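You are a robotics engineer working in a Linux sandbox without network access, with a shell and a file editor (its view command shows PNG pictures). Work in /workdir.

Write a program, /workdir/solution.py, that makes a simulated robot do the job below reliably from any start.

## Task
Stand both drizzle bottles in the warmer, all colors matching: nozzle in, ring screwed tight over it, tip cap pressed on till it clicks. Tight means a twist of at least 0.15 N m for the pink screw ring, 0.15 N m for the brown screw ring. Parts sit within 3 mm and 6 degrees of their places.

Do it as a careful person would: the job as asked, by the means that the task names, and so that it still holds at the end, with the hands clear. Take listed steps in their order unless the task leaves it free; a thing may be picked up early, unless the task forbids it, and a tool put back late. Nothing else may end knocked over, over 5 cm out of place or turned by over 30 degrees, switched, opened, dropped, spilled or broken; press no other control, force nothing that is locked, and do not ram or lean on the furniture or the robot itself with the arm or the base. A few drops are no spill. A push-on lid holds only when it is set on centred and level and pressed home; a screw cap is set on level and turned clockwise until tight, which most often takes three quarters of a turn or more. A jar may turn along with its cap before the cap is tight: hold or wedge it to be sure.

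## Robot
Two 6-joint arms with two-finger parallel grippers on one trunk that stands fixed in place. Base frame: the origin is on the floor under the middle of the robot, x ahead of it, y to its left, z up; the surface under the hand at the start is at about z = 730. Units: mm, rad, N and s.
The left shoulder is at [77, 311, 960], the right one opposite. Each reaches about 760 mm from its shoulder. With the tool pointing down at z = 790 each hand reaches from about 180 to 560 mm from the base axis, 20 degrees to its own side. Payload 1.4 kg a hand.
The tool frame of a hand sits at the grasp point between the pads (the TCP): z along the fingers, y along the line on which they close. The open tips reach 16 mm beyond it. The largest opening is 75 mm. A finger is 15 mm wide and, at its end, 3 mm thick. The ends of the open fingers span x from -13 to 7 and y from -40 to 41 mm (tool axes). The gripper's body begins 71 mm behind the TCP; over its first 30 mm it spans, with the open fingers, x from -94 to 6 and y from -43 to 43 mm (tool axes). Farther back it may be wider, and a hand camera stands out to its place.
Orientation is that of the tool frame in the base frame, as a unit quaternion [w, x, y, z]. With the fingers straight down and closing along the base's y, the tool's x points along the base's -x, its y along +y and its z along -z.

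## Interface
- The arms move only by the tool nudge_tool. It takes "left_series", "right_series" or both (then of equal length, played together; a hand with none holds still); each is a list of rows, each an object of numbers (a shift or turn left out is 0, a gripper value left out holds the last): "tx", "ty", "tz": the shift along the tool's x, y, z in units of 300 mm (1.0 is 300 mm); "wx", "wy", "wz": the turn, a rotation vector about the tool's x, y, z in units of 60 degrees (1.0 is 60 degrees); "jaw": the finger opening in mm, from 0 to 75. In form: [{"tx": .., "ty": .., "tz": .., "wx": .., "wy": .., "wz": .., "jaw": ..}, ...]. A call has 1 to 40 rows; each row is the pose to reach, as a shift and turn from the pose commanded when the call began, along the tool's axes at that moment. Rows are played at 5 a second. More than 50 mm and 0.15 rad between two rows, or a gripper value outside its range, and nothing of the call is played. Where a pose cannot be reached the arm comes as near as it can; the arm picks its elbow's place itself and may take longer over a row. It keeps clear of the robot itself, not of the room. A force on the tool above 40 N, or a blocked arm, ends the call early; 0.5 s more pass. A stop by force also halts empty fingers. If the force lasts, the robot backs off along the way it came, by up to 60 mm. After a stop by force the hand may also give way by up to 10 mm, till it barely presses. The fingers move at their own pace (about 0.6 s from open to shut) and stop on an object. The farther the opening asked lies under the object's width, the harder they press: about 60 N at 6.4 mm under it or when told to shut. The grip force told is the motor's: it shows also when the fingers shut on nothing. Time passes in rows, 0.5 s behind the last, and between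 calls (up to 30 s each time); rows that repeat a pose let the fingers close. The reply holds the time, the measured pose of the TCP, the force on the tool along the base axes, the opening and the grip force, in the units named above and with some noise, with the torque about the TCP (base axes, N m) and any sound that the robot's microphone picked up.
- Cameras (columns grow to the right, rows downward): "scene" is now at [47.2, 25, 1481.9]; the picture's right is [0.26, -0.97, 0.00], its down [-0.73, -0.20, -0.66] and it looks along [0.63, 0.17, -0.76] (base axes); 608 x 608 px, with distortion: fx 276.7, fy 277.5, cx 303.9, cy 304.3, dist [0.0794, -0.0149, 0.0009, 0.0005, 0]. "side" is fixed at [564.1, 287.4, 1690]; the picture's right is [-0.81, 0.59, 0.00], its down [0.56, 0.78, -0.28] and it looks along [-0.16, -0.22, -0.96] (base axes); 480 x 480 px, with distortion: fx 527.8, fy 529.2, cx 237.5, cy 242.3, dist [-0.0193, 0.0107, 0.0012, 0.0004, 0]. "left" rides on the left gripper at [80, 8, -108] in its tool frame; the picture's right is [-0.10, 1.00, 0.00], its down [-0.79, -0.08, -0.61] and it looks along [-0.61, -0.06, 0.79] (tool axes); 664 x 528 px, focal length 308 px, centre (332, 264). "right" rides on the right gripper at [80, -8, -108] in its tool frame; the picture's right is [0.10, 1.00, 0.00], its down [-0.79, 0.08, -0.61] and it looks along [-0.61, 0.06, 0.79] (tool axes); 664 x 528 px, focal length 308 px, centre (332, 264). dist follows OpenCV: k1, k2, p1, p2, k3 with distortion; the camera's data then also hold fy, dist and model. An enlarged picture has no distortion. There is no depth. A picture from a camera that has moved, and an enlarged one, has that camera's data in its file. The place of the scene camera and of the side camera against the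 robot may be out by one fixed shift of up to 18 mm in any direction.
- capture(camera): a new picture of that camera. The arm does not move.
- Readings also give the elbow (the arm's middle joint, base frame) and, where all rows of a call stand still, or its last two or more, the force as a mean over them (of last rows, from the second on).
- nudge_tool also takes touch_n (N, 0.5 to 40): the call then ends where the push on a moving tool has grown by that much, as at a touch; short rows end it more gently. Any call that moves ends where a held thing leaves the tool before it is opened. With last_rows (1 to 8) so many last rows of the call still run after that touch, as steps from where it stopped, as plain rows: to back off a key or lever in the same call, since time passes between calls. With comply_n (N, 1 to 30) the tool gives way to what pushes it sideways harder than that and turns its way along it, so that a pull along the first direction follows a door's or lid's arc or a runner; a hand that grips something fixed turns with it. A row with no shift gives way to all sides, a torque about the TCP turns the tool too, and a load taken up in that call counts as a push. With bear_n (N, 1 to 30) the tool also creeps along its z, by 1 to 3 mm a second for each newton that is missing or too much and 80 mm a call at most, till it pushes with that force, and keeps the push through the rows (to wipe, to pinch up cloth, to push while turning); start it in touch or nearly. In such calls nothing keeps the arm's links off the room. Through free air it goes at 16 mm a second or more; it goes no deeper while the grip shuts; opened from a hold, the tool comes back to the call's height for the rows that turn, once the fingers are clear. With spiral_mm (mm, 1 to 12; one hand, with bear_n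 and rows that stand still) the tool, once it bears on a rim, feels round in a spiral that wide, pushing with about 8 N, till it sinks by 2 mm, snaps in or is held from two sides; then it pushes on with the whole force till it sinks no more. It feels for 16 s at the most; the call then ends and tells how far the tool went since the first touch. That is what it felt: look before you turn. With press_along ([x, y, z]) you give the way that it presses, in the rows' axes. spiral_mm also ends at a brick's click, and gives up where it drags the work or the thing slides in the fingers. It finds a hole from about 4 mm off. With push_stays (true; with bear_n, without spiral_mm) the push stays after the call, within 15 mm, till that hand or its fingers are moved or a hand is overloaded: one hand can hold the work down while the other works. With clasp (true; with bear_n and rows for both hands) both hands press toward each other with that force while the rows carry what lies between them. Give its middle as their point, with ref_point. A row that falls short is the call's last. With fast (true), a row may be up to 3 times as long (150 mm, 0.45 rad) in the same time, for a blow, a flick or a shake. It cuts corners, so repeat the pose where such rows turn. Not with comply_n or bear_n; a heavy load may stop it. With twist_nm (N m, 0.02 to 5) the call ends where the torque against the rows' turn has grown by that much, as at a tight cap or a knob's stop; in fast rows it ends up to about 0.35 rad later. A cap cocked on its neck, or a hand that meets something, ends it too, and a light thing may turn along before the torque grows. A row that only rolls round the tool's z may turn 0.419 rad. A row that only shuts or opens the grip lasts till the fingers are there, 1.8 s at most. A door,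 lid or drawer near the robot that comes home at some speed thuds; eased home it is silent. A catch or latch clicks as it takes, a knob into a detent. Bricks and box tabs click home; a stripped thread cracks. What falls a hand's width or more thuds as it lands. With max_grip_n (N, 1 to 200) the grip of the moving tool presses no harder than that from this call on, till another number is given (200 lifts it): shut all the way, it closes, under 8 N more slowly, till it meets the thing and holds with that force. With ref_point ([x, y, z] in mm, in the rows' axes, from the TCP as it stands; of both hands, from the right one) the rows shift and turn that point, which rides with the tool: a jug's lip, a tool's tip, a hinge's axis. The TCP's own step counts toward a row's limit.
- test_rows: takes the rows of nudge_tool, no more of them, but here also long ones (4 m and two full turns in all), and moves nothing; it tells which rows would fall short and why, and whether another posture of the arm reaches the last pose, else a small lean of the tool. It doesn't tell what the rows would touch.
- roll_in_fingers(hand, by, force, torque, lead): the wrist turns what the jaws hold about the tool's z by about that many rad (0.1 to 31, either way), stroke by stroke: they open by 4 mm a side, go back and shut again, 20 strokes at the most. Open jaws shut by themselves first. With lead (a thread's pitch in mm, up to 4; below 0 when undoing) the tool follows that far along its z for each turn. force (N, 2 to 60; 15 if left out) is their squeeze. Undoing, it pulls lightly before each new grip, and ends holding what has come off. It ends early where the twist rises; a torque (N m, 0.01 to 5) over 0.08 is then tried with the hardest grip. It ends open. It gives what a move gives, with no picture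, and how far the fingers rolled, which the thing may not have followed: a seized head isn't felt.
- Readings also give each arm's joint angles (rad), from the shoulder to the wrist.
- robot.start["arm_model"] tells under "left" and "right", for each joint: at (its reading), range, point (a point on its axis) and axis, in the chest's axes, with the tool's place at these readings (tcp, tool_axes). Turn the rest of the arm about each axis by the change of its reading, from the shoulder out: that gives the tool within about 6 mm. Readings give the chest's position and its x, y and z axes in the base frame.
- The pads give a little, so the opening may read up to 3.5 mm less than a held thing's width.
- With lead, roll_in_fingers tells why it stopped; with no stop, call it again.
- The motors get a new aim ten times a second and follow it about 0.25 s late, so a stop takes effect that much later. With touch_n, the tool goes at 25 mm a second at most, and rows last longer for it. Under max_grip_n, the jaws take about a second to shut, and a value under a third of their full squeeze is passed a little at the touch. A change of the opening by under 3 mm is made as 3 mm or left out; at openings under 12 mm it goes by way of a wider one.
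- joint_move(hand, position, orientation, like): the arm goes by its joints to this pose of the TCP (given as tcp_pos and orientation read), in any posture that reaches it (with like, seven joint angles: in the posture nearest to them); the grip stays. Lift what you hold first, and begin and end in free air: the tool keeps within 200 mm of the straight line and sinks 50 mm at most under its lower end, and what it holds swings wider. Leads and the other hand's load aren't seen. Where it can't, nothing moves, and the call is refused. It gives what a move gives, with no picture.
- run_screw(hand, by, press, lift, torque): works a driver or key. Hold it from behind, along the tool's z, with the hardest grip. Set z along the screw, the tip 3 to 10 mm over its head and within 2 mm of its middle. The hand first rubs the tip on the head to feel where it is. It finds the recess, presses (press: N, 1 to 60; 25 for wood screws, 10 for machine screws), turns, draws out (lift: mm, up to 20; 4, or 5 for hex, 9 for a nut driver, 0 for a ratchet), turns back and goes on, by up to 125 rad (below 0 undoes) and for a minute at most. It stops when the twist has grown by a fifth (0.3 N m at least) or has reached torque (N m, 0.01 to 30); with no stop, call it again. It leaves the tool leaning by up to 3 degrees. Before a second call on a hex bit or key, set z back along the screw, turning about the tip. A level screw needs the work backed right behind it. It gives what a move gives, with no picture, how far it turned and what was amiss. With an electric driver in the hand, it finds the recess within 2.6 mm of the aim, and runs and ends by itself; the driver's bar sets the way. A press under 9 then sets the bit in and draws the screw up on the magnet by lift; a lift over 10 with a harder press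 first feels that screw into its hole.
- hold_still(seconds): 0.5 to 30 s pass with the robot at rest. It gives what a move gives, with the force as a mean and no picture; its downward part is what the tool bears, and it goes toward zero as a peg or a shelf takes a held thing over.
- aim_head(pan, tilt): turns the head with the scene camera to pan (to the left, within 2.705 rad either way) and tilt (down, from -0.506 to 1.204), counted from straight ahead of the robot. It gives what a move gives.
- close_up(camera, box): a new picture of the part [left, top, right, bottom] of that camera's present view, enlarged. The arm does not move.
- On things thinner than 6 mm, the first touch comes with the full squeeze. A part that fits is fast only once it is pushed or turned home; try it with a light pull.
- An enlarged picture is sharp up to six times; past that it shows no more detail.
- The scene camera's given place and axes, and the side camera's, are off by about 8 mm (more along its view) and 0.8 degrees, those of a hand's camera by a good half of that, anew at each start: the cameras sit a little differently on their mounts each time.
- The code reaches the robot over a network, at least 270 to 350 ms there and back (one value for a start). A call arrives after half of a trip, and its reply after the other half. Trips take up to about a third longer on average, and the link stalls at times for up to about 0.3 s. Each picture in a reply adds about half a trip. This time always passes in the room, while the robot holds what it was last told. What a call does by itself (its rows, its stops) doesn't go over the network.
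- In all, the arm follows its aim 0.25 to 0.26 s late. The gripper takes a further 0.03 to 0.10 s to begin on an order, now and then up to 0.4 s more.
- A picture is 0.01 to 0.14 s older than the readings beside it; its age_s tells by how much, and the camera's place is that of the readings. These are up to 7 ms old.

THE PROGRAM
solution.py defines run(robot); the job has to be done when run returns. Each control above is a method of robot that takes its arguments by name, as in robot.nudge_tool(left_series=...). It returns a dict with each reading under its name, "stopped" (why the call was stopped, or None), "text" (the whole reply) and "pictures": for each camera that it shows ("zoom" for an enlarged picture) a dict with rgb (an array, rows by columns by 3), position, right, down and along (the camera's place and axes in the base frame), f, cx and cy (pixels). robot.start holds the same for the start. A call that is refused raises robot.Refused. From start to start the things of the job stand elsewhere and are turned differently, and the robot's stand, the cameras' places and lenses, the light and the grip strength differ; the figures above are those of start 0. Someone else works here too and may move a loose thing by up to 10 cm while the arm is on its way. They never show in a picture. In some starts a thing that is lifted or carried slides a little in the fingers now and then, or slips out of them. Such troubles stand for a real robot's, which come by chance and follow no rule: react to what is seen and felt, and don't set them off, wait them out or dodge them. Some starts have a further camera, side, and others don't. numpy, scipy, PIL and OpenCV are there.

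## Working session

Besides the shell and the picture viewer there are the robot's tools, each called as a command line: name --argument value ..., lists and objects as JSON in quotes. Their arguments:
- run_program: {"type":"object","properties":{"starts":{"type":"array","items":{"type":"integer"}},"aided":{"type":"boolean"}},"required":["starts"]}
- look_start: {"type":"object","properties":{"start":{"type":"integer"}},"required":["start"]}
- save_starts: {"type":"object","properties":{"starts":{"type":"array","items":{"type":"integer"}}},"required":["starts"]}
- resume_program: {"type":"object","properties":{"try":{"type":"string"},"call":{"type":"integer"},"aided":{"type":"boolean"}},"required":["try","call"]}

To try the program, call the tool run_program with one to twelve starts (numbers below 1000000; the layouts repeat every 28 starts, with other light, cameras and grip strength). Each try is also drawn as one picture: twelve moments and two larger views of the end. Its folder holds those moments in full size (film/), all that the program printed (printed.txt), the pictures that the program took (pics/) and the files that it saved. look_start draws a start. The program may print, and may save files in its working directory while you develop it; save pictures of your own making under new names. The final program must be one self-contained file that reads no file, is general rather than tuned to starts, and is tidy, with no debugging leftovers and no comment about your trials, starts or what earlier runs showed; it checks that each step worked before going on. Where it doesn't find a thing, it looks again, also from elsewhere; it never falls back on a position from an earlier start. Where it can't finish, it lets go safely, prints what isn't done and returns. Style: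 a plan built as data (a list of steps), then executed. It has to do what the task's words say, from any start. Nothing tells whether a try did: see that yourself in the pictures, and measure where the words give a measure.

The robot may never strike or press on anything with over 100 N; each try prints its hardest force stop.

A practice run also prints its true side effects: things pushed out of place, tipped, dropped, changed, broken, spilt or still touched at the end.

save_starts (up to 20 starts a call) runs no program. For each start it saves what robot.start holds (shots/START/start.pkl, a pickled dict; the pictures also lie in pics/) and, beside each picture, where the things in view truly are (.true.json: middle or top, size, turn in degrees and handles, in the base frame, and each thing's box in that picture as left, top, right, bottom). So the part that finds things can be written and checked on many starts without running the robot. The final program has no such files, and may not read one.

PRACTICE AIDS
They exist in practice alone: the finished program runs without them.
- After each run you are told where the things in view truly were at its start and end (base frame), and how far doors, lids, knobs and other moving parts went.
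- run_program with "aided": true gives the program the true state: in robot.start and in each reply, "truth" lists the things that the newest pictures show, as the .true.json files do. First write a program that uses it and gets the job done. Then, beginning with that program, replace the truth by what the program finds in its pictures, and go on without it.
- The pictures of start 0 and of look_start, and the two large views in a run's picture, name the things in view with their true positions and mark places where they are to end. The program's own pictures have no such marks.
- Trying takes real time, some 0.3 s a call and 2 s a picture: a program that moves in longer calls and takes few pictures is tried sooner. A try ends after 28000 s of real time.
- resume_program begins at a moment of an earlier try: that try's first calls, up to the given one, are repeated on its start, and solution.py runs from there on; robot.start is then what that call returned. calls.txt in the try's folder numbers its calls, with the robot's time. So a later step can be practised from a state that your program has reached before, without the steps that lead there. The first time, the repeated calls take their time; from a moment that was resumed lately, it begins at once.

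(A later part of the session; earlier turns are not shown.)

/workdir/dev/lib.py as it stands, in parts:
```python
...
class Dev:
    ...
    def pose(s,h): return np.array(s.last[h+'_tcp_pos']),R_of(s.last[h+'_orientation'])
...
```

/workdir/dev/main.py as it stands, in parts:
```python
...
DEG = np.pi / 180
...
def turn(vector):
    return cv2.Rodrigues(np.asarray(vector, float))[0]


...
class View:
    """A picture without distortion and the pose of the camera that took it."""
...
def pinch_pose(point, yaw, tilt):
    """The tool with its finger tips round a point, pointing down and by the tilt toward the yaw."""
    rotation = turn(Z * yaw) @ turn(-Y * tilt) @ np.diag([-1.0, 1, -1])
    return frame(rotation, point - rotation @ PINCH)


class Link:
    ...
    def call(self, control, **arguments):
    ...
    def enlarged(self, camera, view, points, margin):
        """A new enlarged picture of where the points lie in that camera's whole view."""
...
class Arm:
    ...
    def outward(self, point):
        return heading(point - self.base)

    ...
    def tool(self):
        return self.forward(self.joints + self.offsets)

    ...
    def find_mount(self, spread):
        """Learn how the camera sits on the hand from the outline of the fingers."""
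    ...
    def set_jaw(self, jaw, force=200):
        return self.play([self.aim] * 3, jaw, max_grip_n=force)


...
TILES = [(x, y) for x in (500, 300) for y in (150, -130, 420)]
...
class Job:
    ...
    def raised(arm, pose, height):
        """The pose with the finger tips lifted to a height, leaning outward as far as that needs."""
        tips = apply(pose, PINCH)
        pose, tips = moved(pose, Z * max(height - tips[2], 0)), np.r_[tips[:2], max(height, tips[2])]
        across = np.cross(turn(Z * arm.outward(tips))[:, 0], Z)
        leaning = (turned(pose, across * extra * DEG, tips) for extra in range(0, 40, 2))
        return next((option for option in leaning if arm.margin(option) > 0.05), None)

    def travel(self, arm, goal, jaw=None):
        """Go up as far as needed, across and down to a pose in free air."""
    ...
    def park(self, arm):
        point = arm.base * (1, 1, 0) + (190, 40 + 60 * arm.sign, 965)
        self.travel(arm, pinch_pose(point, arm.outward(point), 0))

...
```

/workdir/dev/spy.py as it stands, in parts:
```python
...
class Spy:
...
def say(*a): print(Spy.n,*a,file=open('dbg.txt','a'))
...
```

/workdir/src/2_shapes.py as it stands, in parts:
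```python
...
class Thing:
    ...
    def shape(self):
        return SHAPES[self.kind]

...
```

```bash
cd /workdir && cat solution.py dev/spy.py dev/build.py dev/ed.py
```

```text
import sys;sys.path.insert(0,'/workdir/dev')
from spy import *
from main import *
def step_down(job,arm,seat,heights,tag):
    for z in heights:
        goal=job.aligned(arm,moved(seat,Z*z));arm.move(goal,pace=4)
        e=step_between(seat,arm.tool@arm.grip,0*Z);say(tag,z,e[:3],'lean %.1f'%np.degrees(lean(arm.tool@arm.grip)),'F',arm.reading('mean force'),'jaw',arm.jaw)
        if e[2]-z>3.5:break
def truth(job,*ts):
    job.link.call('capture',camera='scene')
    for t in ts: say('truth',tr(t))
def relay(job,t):
    L,R=job.left,job.right;spot=frame(position=(350,-10,730))
    sc=[min(job.best_tool(R,t,t.pose,grip_for(t.kind,a),25)[0],job.best_tool(R,t,spot,grip_for(t.kind,a),25)[0]) for a in TILTS];say(t,np.array(sc))
    job.pick(R,t,TILTS[np.argmax(sc)]);say('jaw',R.jaw,R.reading('grasp_force'),'offsets',R.offsets*1e3)
    tool=job.best_tool(R,t,spot,R.grip,25)[1];job.travel(R,moved(tool,Z*20))
    step_down(job,R,spot,[5,-5,-10],'table');job.release(R);job.withdraw(R,t);job.park(R)
def bring(job,t,lift):
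    L=job.left;relay(job,t);b=job.parts['bottle',t.colour]
    sc=[min(job.best_tool(L,t,t.pose,grip_for(t.kind,a),25)[0],job.best_tool(L,t,job.seat(t),grip_for(t.kind,a),lift)[0]) for a in TILTS];say(t,np.array(sc))
    job.pick(L,t,TILTS[np.argmax(sc)]);say('jaw',L.jaw,L.reading('grasp_force'))
    tool=job.best_tool(L,t,job.seat(t),L.grip,lift)[1]
    job.travel(L,moved(tool,Z*lift));job.sight(L,b)
    if t.kind!='nozzle': n=job.parts['nozzle',t.colour];n.pose=job.seat(n);job.sight_seated(L,n)
    job.sight_held(L)

def arc(job,L,r,grip,jaw):
    base=levelled(r.pose,0*Z);a0=L.outward(r.middle)-heading(-(base@inv(grip))[:3,0])
    A=a0+np.arange(-90,91,5)*DEG;ok=[job.ease(L,base@frame(turn(Z*a))@inv(grip),jaw,0,r,job.parts['bottle',r.colour],job.parts['nozzle',r.colour])>0 for a in A]
    say(''.join('.#'[int(o)] for o in ok));k=np.flatnonzero(ok);return base,A[k[0]],A[k[-1]]
def stroke(job,L,r,angle,nm):
    t0=L.tool;c=(t0@L.grip)[:3,3];n=int(angle/(6*DEG))+1
    rep=L.follow([turned(t0,-Z*angle*k/n,c) for k in range(1,n+1)],force=-2*Z,twist_nm=nm)
    d=step_between(t0,L.tool,L.grip[:3,3]);say('stroke %.0f'%np.degrees(angle),d[:3],np.degrees(d[3:]),'F',L.reading('ft_force'),'M',L.reading('moment').tolist(),L.jaw)
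    return rep['stopped']
def run(robot):
    job=restore('/workdir/runs/010_start0/nozzle.pkl',Spy(robot));L,R=job.left,job.right
    try:
        c='brown';b,n,r,cap=[job.parts[k,c] for k in('bottle','nozzle','ring','cap')]
        bring(job,r,60);seat=job.seat(r);L.settle(job.aligned(L,moved(seat,Z*50)),L.grip[:3,3])
        step_down(job,L,seat,[30,17,11,8,5,2,-1,-4,-7],'ring');L.relax();truth(job,b,n,r);keep(job,'ringon')
        for i in range(8):
            base,lo,hi=arc(job,L,r,L.grip,54)
            now=wrapped(heading((inv(base)@L.tool@L.grip)[:3,0])-lo-1)+1
            st=stroke(job,L,r,min(now,2.2),.2);truth(job,r,job.warmer)
            job.release(L)
            if st: break
            grip=grip_for('ring',25*DEG);base,lo,hi=arc(job,L,r,grip,54);tool=base@frame(turn(Z*hi))@inv(grip)
            L.move(tool,pace=25);on=inv(base)@tool;r.pose=base;job.sight_seated(L,r);L.settle(levelled(r.pose,Z*8)@on);L.set_jaw(0,40)
            L.held,L.grip=r,inv(L.tool)@levelled(r.pose,Z*8)
        job.withdraw(L,n);truth(job,b,n,r,job.warmer);job.park(L);keep(job,'screwed')
    except Exception: say(traceback.format_exc())
import sys,os,pickle,traceback;sys.path.insert(0,'/workdir/dev')
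import numpy as np,cv2,main as m
np.set_printoptions(precision=1,suppress=True,linewidth=200)
KEEP=('tcp_pos','orientation','ft_force','mean force','moment','opening','grasp_force','joint angles','elbow')
STD={h+'_'+k for h in('left','right') for k in KEEP}|{'text','clock','chest position','chest axes','head pan, tilt','truth','pictures','stopped','arm_model'}|{h+" joints allow a turn about the tool's z of" for h in('left','right')}
class Spy:
    n=0;truth={};pic=None
    def __init__(s,r): s.r=r;s.start=r.start;s.Refused=r.Refused;s.note(r.start)
    def note(s,r):
        for t in r.get('truth') or []: Spy.truth[t['name']]=t
    def __getattr__(s,name):
        def f(**kw):
            r=getattr(s.r,name)(**kw);Spy.n+=1;s.note(r)
            x={k:v for k,v in r.items() if k not in STD and not k.startswith('stopped in')}
            if name not in('close_up','capture') and(x or r.get('stopped')): say('     !',name,(r.get('stopped') or '')[:110],x)
            if r.get('pictures'): Spy.pic=list(r['pictures'].values())[0]
            return r
        return f
def say(*a): print(Spy.n,*a,file=open('dbg.txt','a'))
NAME={'warmer':'bottle warmer','bottle':'%s drizzle bottle','nozzle':'%s nozzle','ring':'%s screw ring','cap':'%s tip cap'}
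def tr(t):
    n=NAME[t.kind];return Spy.truth.get(n%t.colour if '%' in n else n)
def true_pose(t):
    x=tr(t);return m.frame(m.turn(m.Z*np.radians(x['yaw'])),x['centre'][:2]+[x['foot_top_z'][0]])
def overlay(view,edges,fit,text):
    im=cv2.cvtColor((255*(view.image/255.)**.65).astype(np.uint8),cv2.COLOR_RGB2BGR);im[view.open==0,0]//=2
    seen=view.profiles(m.placed(fit.pose,edges),5)
    if seen is not None:
        off,st=m.nearest_peaks(seen[2],1.2)
        for u,g in zip(view.pixels(seen[0]),(abs(off)<1.3)&(st>.025)): cv2.circle(im,tuple(np.rint(u).astype(int)),1,(0,255,0) if g else(0,0,255),-1)
    cv2.putText(im,text,(4,18),0,.6,(0,255,255),2);return im
_fit=m.fit_edges
def fit_edges(view,edges_at,guess,middle,spread):
    f=_fit(view,edges_at,guess,middle,spread);fr=sys._getframe(1);who=str(fr.f_locals.get('thing','fingers'));by=fr.f_back.f_code.co_name
    d=m.step_between(guess,f.pose,middle)
    say(f'   fit {who} ({by}) q={f.quality:.2f} n={f.count} at',f.pose[:3,3],'moved',d[:3],np.degrees(d[3:]),'lean %.1f'%np.degrees(m.lean(f.pose)))
    os.makedirs('fits',exist_ok=True);cv2.imwrite(f'fits/{Spy.n:03d}_{who.replace(" ","_")}.jpg',overlay(view,edges_at(f.pose),f,f'{Spy.n} {who} {by} {f.quality:.2f}'))
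    return f
m.fit_edges=fit_edges
_settle=m.Arm.settle
def settle(s,goal,point=m.PINCH,**kw):
    n=Spy.n;e0=m.step_between(s.tool,goal,point)[:3];_settle(s,goal,point,**kw);e=m.step_between(s.tool,goal,point);say('   settle',e0,'->',e[:3],np.degrees(e[3:]),'in',Spy.n-n)
m.Arm.settle=settle
def keep(job,name):
    r=job.link.robot;job.link.robot=None;job.view=None;pickle.dump((job,Spy.n,Spy.truth),open(f'{name}.pkl','wb'));job.link.robot=r;say('== kept',name)
def restore(path,robot):
    job,Spy.n,Spy.truth=pickle.load(open(path,'rb'));job.link.robot=robot;return job
import glob
def source(): return ''.join(open(f).read() for f in sorted(glob.glob('/workdir/src/*.py'))).rstrip()+'\n'
if __name__=='__main__':
    open('/workdir/dev/main.py','w').write(source())
def sub(f,*pairs):
    f='/workdir/src/'+f;s=open(f).read()
    for a,b in zip(pairs[::2],pairs[1::2]):
        assert s.count(a)==1,(f,a,s.count(a));s=s.replace(a,b)
    open(f,'w').write(s)
```

View /workdir/start0/pics/000_scene.png

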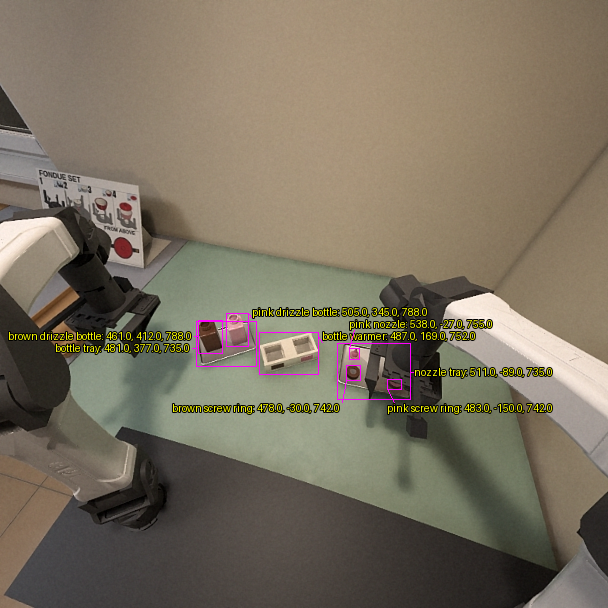

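```bash
cd /workdir && ls runs runs/011_start0 && tail -60 runs/011_start0/dbg.txt | cut -c1-260 && tail -25 runs/011_start0/calls.txt | cut -c1-200 && cat shots/0/*scene*.true.json | head -c 3500
```

```text
runs:
002_start1
004_start0
005_start0
006_start0
006_start14
006_start3
007_start14
008_start0
008_start3
009_start0
009_start3
010_start0
011_start0

runs/011_start0:
calls.txt
dbg.txt
film
film.png
fits
pics
printed.txt
ringon.pkl
screwed.pkl
solution.py
188 stroke 93 [-1.6 -0.3 -1.2] [ -0.8  -0.  -93.2] F [-4.  -0.2  1.6] M [-0.02, -0.06, 0.01] 37.5
189 truth {'name': 'brown screw ring', 'centre': [512.0, 131.0, 852.0], 'size': [39.0, 39.0, 16.0], 'yaw': 51.0, 'tilt': 0, 'foot_top_z': [844.0, 860.0]}
189 truth {'name': 'bottle warmer', 'centre': [487.0, 169.0, 752.0], 'size': [164.0, 74.0, 45.0], 'yaw': 123.0, 'tilt': 0, 'foot_top_z': [730.0, 775.0]}
191 #####################################
193    fit brown ring (sight_seated) q=0.92 n=125 at [500.4 128.1 845.8] moved [-0.8 -0.2  0.4] [0.1 0.2 0. ] lean 0.2
196    settle [-1.5 -0.3  1.5] -> [-2.7  0.2 -0.6] [ 0.   0.6 -0.1] in 3
197 #####################################
198 stroke 126 [ 1.  -0.6 -3.3] [  -0.4   -0.2 -125.9] F [-2.   0.1 -0.6] M [-0.1, -0.04, 0.04] 37.5
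199 truth {'name': 'brown screw ring', 'centre': [512.0, 131.0, 851.0], 'size': [39.0, 39.0, 16.0], 'yaw': -75.0, 'tilt': 0, 'foot_top_z': [843.0, 859.0]}
199 truth {'name': 'bottle warmer', 'centre': [487.0, 169.0, 752.0], 'size': [164.0, 74.0, 45.0], 'yaw': 123.0, 'tilt': 0, 'foot_top_z': [730.0, 775.0]}
201 #####################################
203    fit brown ring (sight_seated) q=0.89 n=122 at [500.1 127.5 844.5] moved [-1.8  0.2  1.6] [0.  0.2 0. ] lean 0.2
206    settle [-2.  -0.7  1.6] -> [-1.4  0.1 -2.9] [ 0.2  0.4 -0.1] in 3
207 #####################################
208 stroke 126 [ 1.4  0.5 -2.7] [  -0.     0.4 -125.6] F [-1.1  0.   1.1] M [-0.09, -0.02, 0.01] 37.8
209 truth {'name': 'brown screw ring', 'centre': [510.0, 130.0, 851.0], 'size': [39.0, 39.0, 16.0], 'yaw': 160.0, 'tilt': 1, 'foot_top_z': [842.0, 859.0]}
209 truth {'name': 'bottle warmer', 'centre': [487.0, 169.0, 752.0], 'size': [164.0, 74.0, 45.0], 'yaw': 123.0, 'tilt': 0, 'foot_top_z': [730.0, 775.0]}
211 #####################################
213    fit brown ring (sight_seated) q=0.87 n=120 at [500.5 127.3 843.7] moved [-1.   0.5  1.2] [-0.   0.1  0. ] lean 0.1
216    settle [-1.   2.   0.2] -> [ 3.9 -1.1 -1.1] [-0.3 -0.8  0. ] in 3
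217 #####################################
218 stroke 126 [-0.5  0.5 -2.8] [  -0.3    0.9 -125.8] F [-0.9 -0.3  1.5] M [0.01, -0.1, 0.06] 38.1
219 truth {'name': 'brown screw ring', 'centre': [512.0, 131.0, 849.0], 'size': [39.0, 39.0, 16.0], 'yaw': 36.0, 'tilt': 0, 'foot_top_z': [841.0, 857.0]}
219 truth {'name': 'bottle warmer', 'centre': [487.0, 169.0, 752.0], 'size': [164.0, 74.0, 45.0], 'yaw': 123.0, 'tilt': 0, 'foot_top_z': [730.0, 775.0]}
221 #####################################
223    fit brown ring (sight_seated) q=0.88 n=120 at [500.2 127.3 842.7] moved [ 0.1 -0.3  1.4] [-0.1  0.2  0. ] lean 0.2
224    settle [-0.   0.9  2.2] -> [-0.3  0.6  0.5] [ 0.1 -0.1  0. ] in 1
225 #####################################
226 stroke 126 [ 0.6  0.4 -2.6] [  -0.1    0.1 -125.9] F [-2.1  0.9  0.3] M [-0.07, -0.01, 0.04] 38.1
227 truth {'name': 'brown screw ring', 'centre': [511.0, 130.0, 848.0], 'size': [39.0, 39.0, 16.0], 'yaw': -90.0, 'tilt': 1, 'foot_top_z': [840.0, 856.0]}
227 truth {'name': 'bottle warmer', 'centre': [487.0, 169.0, 752.0], 'size': [164.0, 74.0, 45.0], 'yaw': 123.0, 'tilt': 0, 'foot_top_z': [730.0, 775.0]}
229 #####################################
231    fit brown ring (sight_seated) q=0.83 n=119 at [500.2 127.2 841.5] moved [-0.6 -0.1  1.3] [-0.   0.3  0. ] lean 0.3
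234    settle [-0.4 -0.1  2.5] -> [ 1.1 -0.6  1.5] [-0.1 -0.2  0. ] in 3
235 #####################################
236 stroke 126 [ 0.5  0.5 -3.3] [   0.1    0.  -125.7] F [-2.3 -0.2  0.1] M [-0.01, 0.03, 0.03] 37.8
237 truth {'name': 'brown screw ring', 'centre': [511.0, 131.0, 847.0], 'size': [39.0, 39.0, 16.0], 'yaw': 144.0, 'tilt': 0, 'foot_top_z': [839.0, 855.0]}
237 truth {'name': 'bottle warmer', 'centre': [487.0, 169.0, 752.0], 'size': [164.0, 74.0, 45.0], 'yaw': 123.0, 'tilt': 0, 'foot_top_z': [730.0, 775.0]}
239 #####################################
241    fit brown ring (sight_seated) q=0.87 n=118 at [499.9 127.  840.5] moved [-0.4  0.7  1.7] [-0.   0.2 -0. ] lean 0.2
244    settle [0.2 1.  1.6] -> [-4.5  1.5 -4.8] [ 0.5  1.  -0.3] in 3
245 #####################################
246 stroke 126 [ 1.   1.  -2.7] [   0.5    0.2 -125.7] F [-2.2  0.5  0.7] M [-0.05, -0.02, 0.07] 37.2
247 truth {'name': 'brown screw ring', 'centre': [510.0, 129.0, 847.0], 'size': [39.0, 39.0, 16.0], 'yaw': 20.0, 'tilt': 2, 'foot_top_z': [838.0, 856.0]}
247 truth {'name': 'bottle warmer', 'centre': [487.0, 169.0, 752.0], 'size': [164.0, 74.0, 45.0], 'yaw': 123.0, 'tilt': 0, 'foot_top_z': [730.0, 775.0]}
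249 #####################################
251    fit brown ring (sight_seated) q=0.88 n=117 at [500.6 127.8 839.5] moved [-0.1  0.2  0.9] [-0.   0.1 -0. ] lean 0.2
254    settle [-0.4  0.3  1.7] -> [ 0.2 -0.7 -1.9] [ 0.1 -0.  -0. ] in 3
255 #####################################
256 stroke 126 [-0.7  0.3 -2.8] [  -0.2    0.3 -125.7] F [-2.1  0.5  1.1] M [-0.03, -0.02, 0.01] 37.5
257 truth {'name': 'brown screw ring', 'centre': [511.0, 130.0, 845.0], 'size': [39.0, 39.0, 16.0], 'yaw': -105.0, 'tilt': 1, 'foot_top_z': [837.0, 853.0]}
257 truth {'name': 'bottle warmer', 'centre': [487.0, 169.0, 752.0], 'size': [164.0, 74.0, 45.0], 'yaw': 123.0, 'tilt': 0, 'foot_top_z': [730.0, 775.0]}
259 #####################################
261    fit brown ring (sight_seated) q=0.81 n=115 at [500.  127.6 838.4] moved [ 0.3 -0.4  1.1] [-0.1  0.2  0. ] lean 0.3
261    settle [-0.1  0.2  1.3] -> [-0.1  0.2  1.3] [0.2 0.1 0.2] in 0
265 truth {'name': 'brown drizzle bottle', 'centre': [509.0, 132.0, 840.0], 'size': [48.0, 48.0, 108.0], 'yaw': -148.0, 'tilt': 1, 'foot_top_z': [786.0, 895.0]}
265 truth {'name': 'brown nozzle', 'centre': [510.0, 131.0, 909.0], 'size': [30.0, 30.0, 43.0], 'yaw': 134.0, 'tilt': 1, 'foot_top_z': [887.0, 931.0]}
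265 truth {'name': 'brown screw ring', 'centre': [510.0, 131.0, 893.0], 'size': [39.0, 39.0, 16.0], 'yaw': -105.0, 'tilt': 1, 'foot_top_z': [885.0, 902.0]}
265 truth {'name': 'bottle warmer', 'centre': [487.0, 169.0, 752.0], 'size': [164.0, 74.0, 45.0], 'yaw': 123.0, 'tilt': 0, 'foot_top_z': [730.0, 775.0]}
266 == kept screwed
242 486.5 s nudge_tool
243 488.0 s nudge_tool
244 489.4 s nudge_tool
245 491.5 s nudge_tool
246 497.6 s nudge_tool
247 497.9 s capture
248 499.2 s nudge_tool
249 500.8 s nudge_tool
250 506.5 s nudge_tool
251 506.9 s close_up
252 508.7 s nudge_tool
253 510.1 s nudge_tool
254 511.5 s nudge_tool
255 513.6 s nudge_tool
256 519.3 s nudge_tool
257 519.6 s capture
258 520.9 s nudge_tool
259 522.6 s nudge_tool
260 528.3 s nudge_tool
261 528.6 s close_up
262 530.9 s nudge_tool
263 532.5 s nudge_tool
264 534.8 s nudge_tool
265 535.1 s capture
266 541.2 s nudge_toolcat: 'shots/0/*scene*.true.json': No such file or directory
```

```bash
cd /workdir && cp solution.py dev/exp_ring.py && cat > solution.py <<'EOF'
import sys;sys.path.insert(0,'/workdir/dev')
from spy import *
from main import *
def pack(p):
    p=dict(p);p['rgb']=cv2.imencode('.png',p['rgb'])[1];return p
def run(robot):
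    job=Job(Spy(robot));L,R=job.left,job.right;out={'scene':[],'left':[],'right':[]}
    try:
        for a in (L,R):
            a.find_mount(5);job.park(a);a.set_jaw(36);a.find_mount(1.5)
        job.link.call('aim_head',pan=0.2,tilt=1.0)
        whole=job.link.call('capture',camera='scene')['pictures']['scene'];out['whole']=pack(whole);v=View(whole)
        for x,y in TILES:
            out['scene'].append(pack(job.link.enlarged('scene',v,np.array([[x,y,745.]]),165)))
        for a,pts in ((L,[(480,380),(480,150)]),(R,[(480,-130)])):
            for p in pts:
                p=np.array([*p,745.]);yaw=a.outward(p)
                job.travel(a,job.raised(a,pinch_pose(p-110*turn(Z*yaw)[:,0],yaw,15*DEG),950),jaw=75)
                a.lens.pose=a.tool@a.mount;a.lens.eye=a.lens.pose[:3,3]
                out[a.side].append((pack(job.link.enlarged(a.side,a.lens,p[None],170)),a.lens.pose,a.table_tint,a.tool))
            job.park(a)
    except Exception: say(traceback.format_exc())
    out['truth']=Spy.truth;pickle.dump(out,open('survey.pkl','wb'))
EOF
python3 dev/build.py
```

```text
(no output)
```

run_program --starts '[1,2,3,4,5,6,7,8,9,10,11,12]' --aided true

```text
start 1: the program ran to its end; ended at 41 s after 26 calls; force stops 0; side effects: none; picture: runs/012_start1/film.png
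truly, at the start (base frame, mm): bottle warmer middle [478.0, 179.0, 752.0], turned 50.0 degrees; pink drizzle bottle middle [529.0, 347.0, 788.0], turned -96.0 degrees; pink nozzle middle [495.0, -15.0, 755.0], turned 107.0 degrees; brown drizzle bottle middle [543.0, 426.0, 788.0], turned -96.0 degrees; brown nozzle middle [456.0, -90.0, 755.0], turned 107.0 degrees; pink screw ring middle [473.0, -148.0, 742.0], turned 107.0 degrees; pink tip cap middle [515.0, -72.0, 745.0], turned 107.0 degrees; brown screw ring middle [438.0, -33.0, 742.0], turned 107.0 degrees; brown tip cap middle [531.0, -130.0, 745.0], turned 107.0 degrees; nozzle tray middle [484.0, -81.0, 735.0], turned -73.0 degrees; bottle tray middle [533.0, 387.0, 735.0], turned -96.0 degrees
truly, at the end (base frame, mm): bottle warmer middle [478.0, 179.0, 752.0], turned 50.0 degrees; pink drizzle bottle middle [529.0, 347.0, 788.0], turned -96.0 degrees; pink nozzle middle [495.0, -15.0, 755.0], turned 107.0 degrees; brown drizzle bottle middle [543.0, 426.0, 788.0], turned -96.0 degrees; brown nozzle middle [456.0, -90.0, 755.0], turned 107.0 degrees; pink screw ring middle [473.0, -148.0, 742.0], turned 107.0 degrees; pink tip cap middle [515.0, -72.0, 745.0], turned 107.0 degrees; brown screw ring middle [438.0, -33.0, 742.0], turned 107.0 degrees; brown tip cap middle [531.0, -130.0, 745.0], turned 107.0 degrees; bottle tray middle [533.0, 387.0, 735.0], turned -96.0 degrees; nozzle tray middle [484.0, -81.0, 735.0], turned -73.0 degrees

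start 2: the program ran to its end; ended at 42 s after 26 calls; force stops 0; side effects: none; picture: runs/012_start2/film.png
truly, at the start (base frame, mm): bottle warmer middle [530.0, 132.0, 752.0], turned -20.0 degrees; pink drizzle bottle middle [467.0, 334.0, 788.0], turned -120.0 degrees; pink nozzle middle [526.0, 8.0, 755.0], turned 90.0 degrees; brown drizzle bottle middle [512.0, 400.0, 788.0], turned -120.0 degrees; brown nozzle middle [466.0, -51.0, 755.0], turned 90.0 degrees; pink screw ring middle [466.0, -111.0, 742.0], turned 90.0 degrees; pink tip cap middle [528.0, -52.0, 745.0], turned 90.0 degrees; brown screw ring middle [466.0, 9.0, 742.0], turned 90.0 degrees; brown tip cap middle [526.0, -112.0, 745.0], turned 90.0 degrees; nozzle tray middle [496.0, -51.0, 735.0], turned -90.0 degrees; bottle tray middle [487.0, 368.0, 735.0], turned -120.0 degrees
truly, at the end (base frame, mm): bottle warmer middle [530.0, 132.0, 752.0], turned -20.0 degrees; pink drizzle bottle middle [467.0, 334.0, 788.0], turned -120.0 degrees; pink nozzle middle [526.0, 8.0, 755.0], turned 90.0 degrees; brown drizzle bottle middle [512.0, 400.0, 788.0], turned -120.0 degrees; brown nozzle middle [466.0, -51.0, 755.0], turned 90.0 degrees; pink screw ring middle [466.0, -111.0, 742.0], turned 90.0 degrees; pink tip cap middle [528.0, -52.0, 745.0], turned 90.0 degrees; brown screw ring middle [466.0, 9.0, 742.0], turned 90.0 degrees; brown tip cap middle [526.0, -112.0, 745.0], turned 90.0 degrees; bottle tray middle [487.0, 368.0, 735.0], turned -120.0 degrees; nozzle tray middle [496.0, -51.0, 735.0], turned -90.0 degrees

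start 3: the program ran to its end; ended at 40 s after 26 calls; force stops 0; side effects: none; picture: runs/012_start3/film.png
truly, at the start (base frame, mm): bottle warmer middle [507.0, 165.0, 752.0], turned 179.0 degrees; pink drizzle bottle middle [532.0, 377.0, 788.0], turned -91.0 degrees; pink nozzle middle [528.0, -49.0, 755.0], turned 87.0 degrees; brown drizzle bottle middle [539.0, 457.0, 788.0], turned -91.0 degrees; brown nozzle middle [465.0, -106.0, 755.0], turned 87.0 degrees; pink screw ring middle [462.0, -166.0, 742.0], turned 87.0 degrees; pink tip cap middle [527.0, -109.0, 745.0], turned 87.0 degrees; brown screw ring middle [468.0, -46.0, 742.0], turned 87.0 degrees; brown tip cap middle [522.0, -168.0, 745.0], turned 87.0 degrees; nozzle tray middle [495.0, -107.0, 735.0], turned -93.0 degrees; bottle tray middle [533.0, 417.0, 735.0], turned -91.0 degrees
truly, at the end (base frame, mm): bottle warmer middle [507.0, 165.0, 752.0], turned 179.0 degrees; pink drizzle bottle middle [532.0, 377.0, 788.0], turned -91.0 degrees; pink nozzle middle [528.0, -49.0, 755.0], turned 87.0 degrees; brown drizzle bottle middle [539.0, 457.0, 788.0], turned -91.0 degrees; brown nozzle middle [465.0, -106.0, 755.0], turned 87.0 degrees; pink screw ring middle [462.0, -166.0, 742.0], turned 87.0 degrees; pink tip cap middle [527.0, -109.0, 745.0], turned 87.0 degrees; brown screw ring middle [468.0, -46.0, 742.0], turned 87.0 degrees; brown tip cap middle [522.0, -168.0, 745.0], turned 87.0 degrees; bottle tray middle [533.0, 417.0, 735.0], turned -91.0 degrees; nozzle tray middle [495.0, -107.0, 735.0], turned -93.0 degrees

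start 4: the program ran to its end; ended at 42 s after 26 calls; force stops 0; side effects: none; picture: runs/012_start4/film.png
truly, at the start (base frame, mm): bottle warmer middle [513.0, 113.0, 752.0], turned -179.0 degrees; pink drizzle bottle middle [490.0, 373.0, 788.0], turned -103.0 degrees; pink nozzle middle [525.0, -48.0, 755.0], turned 91.0 degrees; brown drizzle bottle middle [513.0, 450.0, 788.0], turned -103.0 degrees; brown nozzle middle [467.0, -109.0, 755.0], turned 91.0 degrees; pink screw ring middle [468.0, -169.0, 742.0], turned 91.0 degrees; pink tip cap middle [529.0, -107.0, 745.0], turned 91.0 degrees; brown screw ring middle [465.0, -49.0, 742.0], turned 91.0 degrees; brown tip cap middle [528.0, -167.0, 745.0], turned 91.0 degrees; nozzle tray middle [497.0, -108.0, 735.0], turned -89.0 degrees; bottle tray middle [499.0, 412.0, 735.0], turned -103.0 degrees
truly, at the end (base frame, mm): bottle warmer middle [513.0, 113.0, 752.0], turned -179.0 degrees; pink drizzle bottle middle [490.0, 373.0, 788.0], turned -103.0 degrees; pink nozzle middle [525.0, -48.0, 755.0], turned 91.0 degrees; brown drizzle bottle middle [513.0, 450.0, 788.0], turned -103.0 degrees; brown nozzle middle [467.0, -109.0, 755.0], turned 91.0 degrees; pink screw ring middle [468.0, -169.0, 742.0], turned 91.0 degrees; pink tip cap middle [529.0, -107.0, 745.0], turned 91.0 degrees; brown screw ring middle [465.0, -49.0, 742.0], turned 91.0 degrees; brown tip cap middle [528.0, -167.0, 745.0], turned 91.0 degrees; bottle tray middle [499.0, 412.0, 735.0], turned -103.0 degrees; nozzle tray middle [497.0, -108.0, 735.0], turned -89.0 degrees

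start 5: the program ran to its end; ended at 44 s after 26 calls; force stops 0; side effects: none; picture: runs/012_start5/film.png
truly, at the start (base frame, mm): bottle warmer middle [476.0, 122.0, 752.0], turned 162.0 degrees; pink drizzle bottle middle [502.0, 349.0, 788.0], turned -68.0 degrees; pink nozzle middle [515.0, -20.0, 755.0], turned 95.0 degrees; brown drizzle bottle middle [476.0, 424.0, 788.0], turned -68.0 degrees; brown nozzle middle [460.0, -85.0, 755.0], turned 95.0 degrees; pink screw ring middle [465.0, -145.0, 742.0], turned 95.0 degrees; pink tip cap middle [522.0, -80.0, 745.0], turned 95.0 degrees; brown screw ring middle [455.0, -25.0, 742.0], turned 95.0 degrees; brown tip cap middle [525.0, -140.0, 745.0], turned 95.0 degrees; nozzle tray middle [490.0, -83.0, 735.0], turned -85.0 degrees; bottle tray middle [486.0, 386.0, 735.0], turned -68.0 degrees
truly, at the end (base frame, mm): bottle warmer middle [476.0, 122.0, 752.0], turned 162.0 degrees; pink drizzle bottle middle [502.0, 349.0, 788.0], turned -68.0 degrees; pink nozzle middle [515.0, -20.0, 755.0], turned 95.0 degrees; brown drizzle bottle middle [476.0, 424.0, 788.0], turned -68.0 degrees; brown nozzle middle [460.0, -85.0, 755.0], turned 95.0 degrees; pink screw ring middle [465.0, -145.0, 742.0], turned 95.0 degrees; pink tip cap middle [522.0, -80.0, 745.0], turned 95.0 degrees; brown screw ring middle [455.0, -25.0, 742.0], turned 95.0 degrees; brown tip cap middle [525.0, -140.0, 745.0], turned 95.0 degrees; bottle tray middle [486.0, 386.0, 735.0], turned -68.0 degrees; nozzle tray middle [490.0, -83.0, 735.0], turned -85.0 degrees

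start 6: the program ran to its end; ended at 44 s after 26 calls; force stops 0; side effects: none; picture: runs/012_start6/film.png
truly, at the start (base frame, mm): bottle warmer middle [476.0, 203.0, 752.0], turned -160.0 degrees; pink drizzle bottle middle [523.0, 378.0, 788.0], turned -80.0 degrees; pink nozzle middle [495.0, -19.0, 755.0], turned 108.0 degrees; brown drizzle bottle middle [515.0, 458.0, 788.0], turned -80.0 degrees; brown nozzle middle [456.0, -94.0, 755.0], turned 108.0 degrees; pink screw ring middle [474.0, -152.0, 742.0], turned 108.0 degrees; pink tip cap middle [515.0, -76.0, 745.0], turned 108.0 degrees; brown screw ring middle [438.0, -37.0, 742.0], turned 108.0 degrees; brown tip cap middle [531.0, -133.0, 745.0], turned 108.0 degrees; nozzle tray middle [485.0, -85.0, 735.0], turned -72.0 degrees; bottle tray middle [516.0, 418.0, 735.0], turned -80.0 degrees
truly, at the end (base frame, mm): bottle warmer middle [476.0, 203.0, 752.0], turned -160.0 degrees; pink drizzle bottle middle [523.0, 378.0, 788.0], turned -80.0 degrees; pink nozzle middle [495.0, -19.0, 755.0], turned 108.0 degrees; brown drizzle bottle middle [515.0, 458.0, 788.0], turned -80.0 degrees; brown nozzle middle [456.0, -94.0, 755.0], turned 108.0 degrees; pink screw ring middle [474.0, -152.0, 742.0], turned 108.0 degrees; pink tip cap middle [515.0, -76.0, 745.0], turned 108.0 degrees; brown screw ring middle [438.0, -37.0, 742.0], turned 108.0 degrees; brown tip cap middle [531.0, -133.0, 745.0], turned 108.0 degrees; bottle tray middle [516.0, 418.0, 735.0], turned -80.0 degrees; nozzle tray middle [485.0, -85.0, 735.0], turned -72.0 degrees

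start 7: the program ran to its end; ended at 42 s after 26 calls; force stops 0; side effects: none; picture: runs/012_start7/film.png
truly, at the start (base frame, mm): bottle warmer middle [456.0, 162.0, 752.0], turned -76.0 degrees; pink drizzle bottle middle [525.0, 317.0, 788.0], turned -84.0 degrees; pink nozzle middle [506.0, -33.0, 755.0], turned 111.0 degrees; brown drizzle bottle middle [521.0, 397.0, 788.0], turned -84.0 degrees; brown nozzle middle [471.0, -110.0, 755.0], turned 111.0 degrees; pink screw ring middle [493.0, -166.0, 742.0], turned 111.0 degrees; pink tip cap middle [529.0, -88.0, 745.0], turned 111.0 degrees; brown screw ring middle [450.0, -54.0, 742.0], turned 111.0 degrees; brown tip cap middle [549.0, -145.0, 745.0], turned 111.0 degrees; nozzle tray middle [499.0, -100.0, 735.0], turned -69.0 degrees; bottle tray middle [521.0, 356.0, 735.0], turned -84.0 degrees
truly, at the end (base frame, mm): bottle warmer middle [456.0, 162.0, 752.0], turned -76.0 degrees; pink drizzle bottle middle [525.0, 317.0, 788.0], turned -84.0 degrees; pink nozzle middle [506.0, -33.0, 755.0], turned 111.0 degrees; brown drizzle bottle middle [521.0, 397.0, 788.0], turned -84.0 degrees; brown nozzle middle [471.0, -110.0, 755.0], turned 111.0 degrees; pink screw ring middle [493.0, -166.0, 742.0], turned 111.0 degrees; pink tip cap middle [529.0, -88.0, 745.0], turned 111.0 degrees; brown screw ring middle [450.0, -54.0, 742.0], turned 111.0 degrees; brown tip cap middle [549.0, -145.0, 745.0], turned 111.0 degrees; bottle tray middle [521.0, 356.0, 735.0], turned -84.0 degrees; nozzle tray middle [499.0, -100.0, 735.0], turned -69.0 degrees

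start 8: the program ran to its end; ended at 41 s after 26 calls; force stops 0; side effects: none; picture: runs/012_start8/film.png
truly, at the start (base frame, mm): bottle warmer middle [528.0, 164.0, 752.0], turned 140.0 degrees; pink drizzle bottle middle [517.0, 383.0, 788.0], turned -91.0 degrees; pink nozzle middle [518.0, -4.0, 755.0], turned 99.0 degrees; brown drizzle bottle middle [522.0, 463.0, 788.0], turned -91.0 degrees; brown nozzle middle [467.0, -73.0, 755.0], turned 99.0 degrees; pink screw ring middle [477.0, -132.0, 742.0], turned 99.0 degrees; pink tip cap middle [529.0, -63.0, 745.0], turned 99.0 degrees; brown screw ring middle [458.0, -14.0, 742.0], turned 99.0 degrees; brown tip cap middle [536.0, -123.0, 745.0], turned 99.0 degrees; bottle tray middle [517.0, 423.0, 735.0], turned -91.0 degrees; nozzle tray middle [497.0, -68.0, 735.0], turned -81.0 degrees
truly, at the end (base frame, mm): bottle warmer middle [528.0, 164.0, 752.0], turned 140.0 degrees; pink drizzle bottle middle [517.0, 383.0, 788.0], turned -91.0 degrees; pink nozzle middle [518.0, -4.0, 755.0], turned 99.0 degrees; brown drizzle bottle middle [522.0, 463.0, 788.0], turned -91.0 degrees; brown nozzle middle [467.0, -73.0, 755.0], turned 99.0 degrees; pink screw ring middle [477.0, -132.0, 742.0], turned 99.0 degrees; pink tip cap middle [529.0, -63.0, 745.0], turned 99.0 degrees; brown screw ring middle [458.0, -14.0, 742.0], turned 99.0 degrees; brown tip cap middle [536.0, -123.0, 745.0], turned 99.0 degrees; bottle tray middle [517.0, 423.0, 735.0], turned -91.0 degrees; nozzle tray middle [497.0, -68.0, 735.0], turned -81.0 degrees

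start 9: the program ran to its end; ended at 43 s after 26 calls; force stops 0; side effects: none; picture: runs/012_start9/film.png
truly, at the start (base frame, mm): bottle warmer middle [525.0, 141.0, 752.0], turned 36.0 degrees; pink drizzle bottle middle [511.0, 333.0, 788.0], turned -86.0 degrees; pink nozzle middle [560.0, -115.0, 755.0], turned 67.0 degrees; brown drizzle bottle middle [511.0, 413.0, 788.0], turned -86.0 degrees; brown nozzle middle [481.0, -146.0, 755.0], turned 67.0 degrees; pink screw ring middle [458.0, -201.0, 742.0], turned 67.0 degrees; pink tip cap middle [538.0, -170.0, 745.0], turned 67.0 degrees; brown screw ring middle [505.0, -91.0, 742.0], turned 67.0 degrees; brown tip cap middle [513.0, -225.0, 745.0], turned 67.0 degrees; nozzle tray middle [509.0, -158.0, 735.0], turned -113.0 degrees; bottle tray middle [509.0, 373.0, 735.0], turned -86.0 degrees
truly, at the end (base frame, mm): bottle warmer middle [525.0, 141.0, 752.0], turned 36.0 degrees; pink drizzle bottle middle [511.0, 333.0, 788.0], turned -86.0 degrees; pink nozzle middle [560.0, -115.0, 755.0], turned 67.0 degrees; brown drizzle bottle middle [511.0, 413.0, 788.0], turned -86.0 degrees; brown nozzle middle [481.0, -146.0, 755.0], turned 67.0 degrees; pink screw ring middle [458.0, -201.0, 742.0], turned 67.0 degrees; pink tip cap middle [538.0, -170.0, 745.0], turned 67.0 degrees; brown screw ring middle [505.0, -91.0, 742.0], turned 67.0 degrees; brown tip cap middle [513.0, -225.0, 745.0], turned 67.0 degrees; bottle tray middle [509.0, 373.0, 735.0], turned -86.0 degrees; nozzle tray middle [509.0, -158.0, 735.0], turned -113.0 degrees

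start 10: the program ran to its end; ended at 43 s after 26 calls; force stops 0; side effects: none; picture: runs/012_start10/film.png
truly, at the start (base frame, mm): bottle warmer middle [498.0, 191.0, 752.0], turned -179.0 degrees; pink drizzle bottle middle [514.0, 378.0, 788.0], turned -79.0 degrees; pink nozzle middle [539.0, -24.0, 755.0], turned 100.0 degrees; brown drizzle bottle middle [504.0, 458.0, 788.0], turned -79.0 degrees; brown nozzle middle [491.0, -94.0, 755.0], turned 100.0 degrees; pink screw ring middle [501.0, -153.0, 742.0], turned 100.0 degrees; pink tip cap middle [552.0, -83.0, 745.0], turned 100.0 degrees; brown screw ring middle [480.0, -35.0, 742.0], turned 100.0 degrees; brown tip cap middle [560.0, -142.0, 745.0], turned 100.0 degrees; nozzle tray middle [520.0, -89.0, 735.0], turned -80.0 degrees
truly, at the end (base frame, mm): bottle warmer middle [498.0, 191.0, 752.0], turned -179.0 degrees; pink drizzle bottle middle [514.0, 378.0, 788.0], turned -79.0 degrees; pink nozzle middle [539.0, -24.0, 755.0], turned 100.0 degrees; brown drizzle bottle middle [504.0, 458.0, 788.0], turned -79.0 degrees; brown nozzle middle [491.0, -94.0, 755.0], turned 100.0 degrees; pink screw ring middle [501.0, -153.0, 742.0], turned 100.0 degrees; pink tip cap middle [552.0, -83.0, 745.0], turned 100.0 degrees; brown screw ring middle [480.0, -35.0, 742.0], turned 100.0 degrees; brown tip cap middle [560.0, -142.0, 745.0], turned 100.0 degrees; bottle tray middle [507.0, 417.0, 735.0], turned -79.0 degrees; nozzle tray middle [520.0, -89.0, 735.0], turned -80.0 degrees

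start 11: the program ran to its end; ended at 42 s after 26 calls; force stops 0; side effects: none; picture: runs/012_start11/film.png
truly, at the start (base frame, mm): bottle warmer middle [512.0, 120.0, 752.0], turned -78.0 degrees; pink drizzle bottle middle [537.0, 285.0, 788.0], turned -83.0 degrees; pink nozzle middle [550.0, -40.0, 755.0], turned 93.0 degrees; brown drizzle bottle middle [532.0, 365.0, 788.0], turned -83.0 degrees; brown nozzle middle [493.0, -103.0, 755.0], turned 93.0 degrees; pink screw ring middle [496.0, -163.0, 742.0], turned 93.0 degrees; pink tip cap middle [555.0, -100.0, 745.0], turned 93.0 degrees; brown screw ring middle [490.0, -43.0, 742.0], turned 93.0 degrees; brown tip cap middle [556.0, -160.0, 745.0], turned 93.0 degrees; nozzle tray middle [523.0, -101.0, 735.0], turned -87.0 degrees; bottle tray middle [532.0, 325.0, 735.0], turned -83.0 degrees
truly, at the end (base frame, mm): bottle warmer middle [512.0, 120.0, 752.0], turned -78.0 degrees; pink drizzle bottle middle [537.0, 285.0, 788.0], turned -83.0 degrees; pink nozzle middle [550.0, -40.0, 755.0], turned 93.0 degrees; brown drizzle bottle middle [532.0, 365.0, 788.0], turned -83.0 degrees; brown nozzle middle [493.0, -103.0, 755.0], turned 93.0 degrees; pink screw ring middle [496.0, -163.0, 742.0], turned 93.0 degrees; pink tip cap middle [555.0, -100.0, 745.0], turned 93.0 degrees; brown screw ring middle [490.0, -43.0, 742.0], turned 93.0 degrees; brown tip cap middle [556.0, -160.0, 745.0], turned 93.0 degrees; bottle tray middle [532.0, 325.0, 735.0], turned -83.0 degrees; nozzle tray middle [523.0, -101.0, 735.0], turned -87.0 degrees

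start 12: the program ran to its end; ended at 41 s after 26 calls; force stops 0; side effects: none; picture: runs/012_start12/film.png
truly, at the start (base frame, mm): bottle warmer middle [473.0, 180.0, 752.0], turned -80.0 degrees; pink drizzle bottle middle [490.0, 369.0, 788.0], turned -85.0 degrees; pink nozzle middle [508.0, -46.0, 755.0], turned 95.0 degrees; brown drizzle bottle middle [487.0, 449.0, 788.0], turned -85.0 degrees; brown nozzle middle [454.0, -111.0, 755.0], turned 95.0 degrees; pink screw ring middle [460.0, -171.0, 742.0], turned 95.0 degrees; pink tip cap middle [516.0, -106.0, 745.0], turned 95.0 degrees; brown screw ring middle [449.0, -52.0, 742.0], turned 95.0 degrees; brown tip cap middle [519.0, -166.0, 745.0], turned 95.0 degrees; nozzle tray middle [484.0, -109.0, 735.0], turned -85.0 degrees; bottle tray middle [486.0, 409.0, 735.0], turned -85.0 degrees
truly, at the end (base frame, mm): bottle warmer middle [473.0, 180.0, 752.0], turned -80.0 degrees; pink drizzle bottle middle [490.0, 369.0, 788.0], turned -85.0 degrees; pink nozzle middle [508.0, -46.0, 755.0], turned 95.0 degrees; brown drizzle bottle middle [487.0, 449.0, 788.0], turned -85.0 degrees; brown nozzle middle [454.0, -111.0, 755.0], turned 95.0 degrees; pink screw ring middle [460.0, -171.0, 742.0], turned 95.0 degrees; pink tip cap middle [516.0, -106.0, 745.0], turned 95.0 degrees; brown screw ring middle [449.0, -52.0, 742.0], turned 95.0 degrees; brown tip cap middle [519.0, -166.0, 745.0], turned 95.0 degrees; bottle tray middle [486.0, 409.0, 735.0], turned -85.0 degrees; nozzle tray middle [484.0, -109.0, 735.0], turned -85.0 degrees
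```

```bash
cd /workdir && grep -l Traceback runs/012_*/dbg.txt; grep -h "fit fingers" runs/012_*/dbg.txt | awk '{print $5}' | sort | head -4; cat > dev/sv.py <<'EOF'
import pickle,glob,cv2,numpy as np
def unpack(p):
    p=dict(p);p['rgb']=cv2.imdecode(p['rgb'],1);return p
def load(s):
    d=pickle.load(open(sorted(glob.glob(f'/workdir/runs/*_start{s}/survey.pkl'))[-1],'rb'))
    d['whole']=unpack(d['whole']);d['scene']=[unpack(p) for p in d['scene']]
    for k in('left','right'): d[k]=[(unpack(p[0]),*p[1:]) for p in d[k]]
    return d
EOF
python3 - <<'EOF'
import sys;sys.path.insert(0,'/workdir/dev')
from sv import *
rows=[]
for s in (2,7,11):
    d=load(s);ims=[d['whole']['rgb']]+[p['rgb'] for p in d['scene'][:3]]+[d['right'][0][0]['rgb']]
    print(d['whole']['f'],[round(p['f']) for p in d['scene']],d['right'][0][0]['f'])
    rows.append(np.hstack([cv2.resize(i,(380*i.shape[1]//i.shape[0],380),interpolation=cv2.INTER_AREA) for i in ims]))
w=min(r.shape[1] for r in rows)
cv2.imwrite('/tmp/a.jpg',np.vstack([r[:,:w] for r in rows])[...,::-1])
EOF
```

```text
q=0.92
q=0.93
q=0.95
q=0.95
211.5 [1270, 1283, 1284, 1268, 1297, 1292] 575.3
217.1 [1300, 1317, 1318, 1316, 1331, 1325] 565.9
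238.3 [1441, 1445, 1446, 1416, 1366, 1454] 564.2
```

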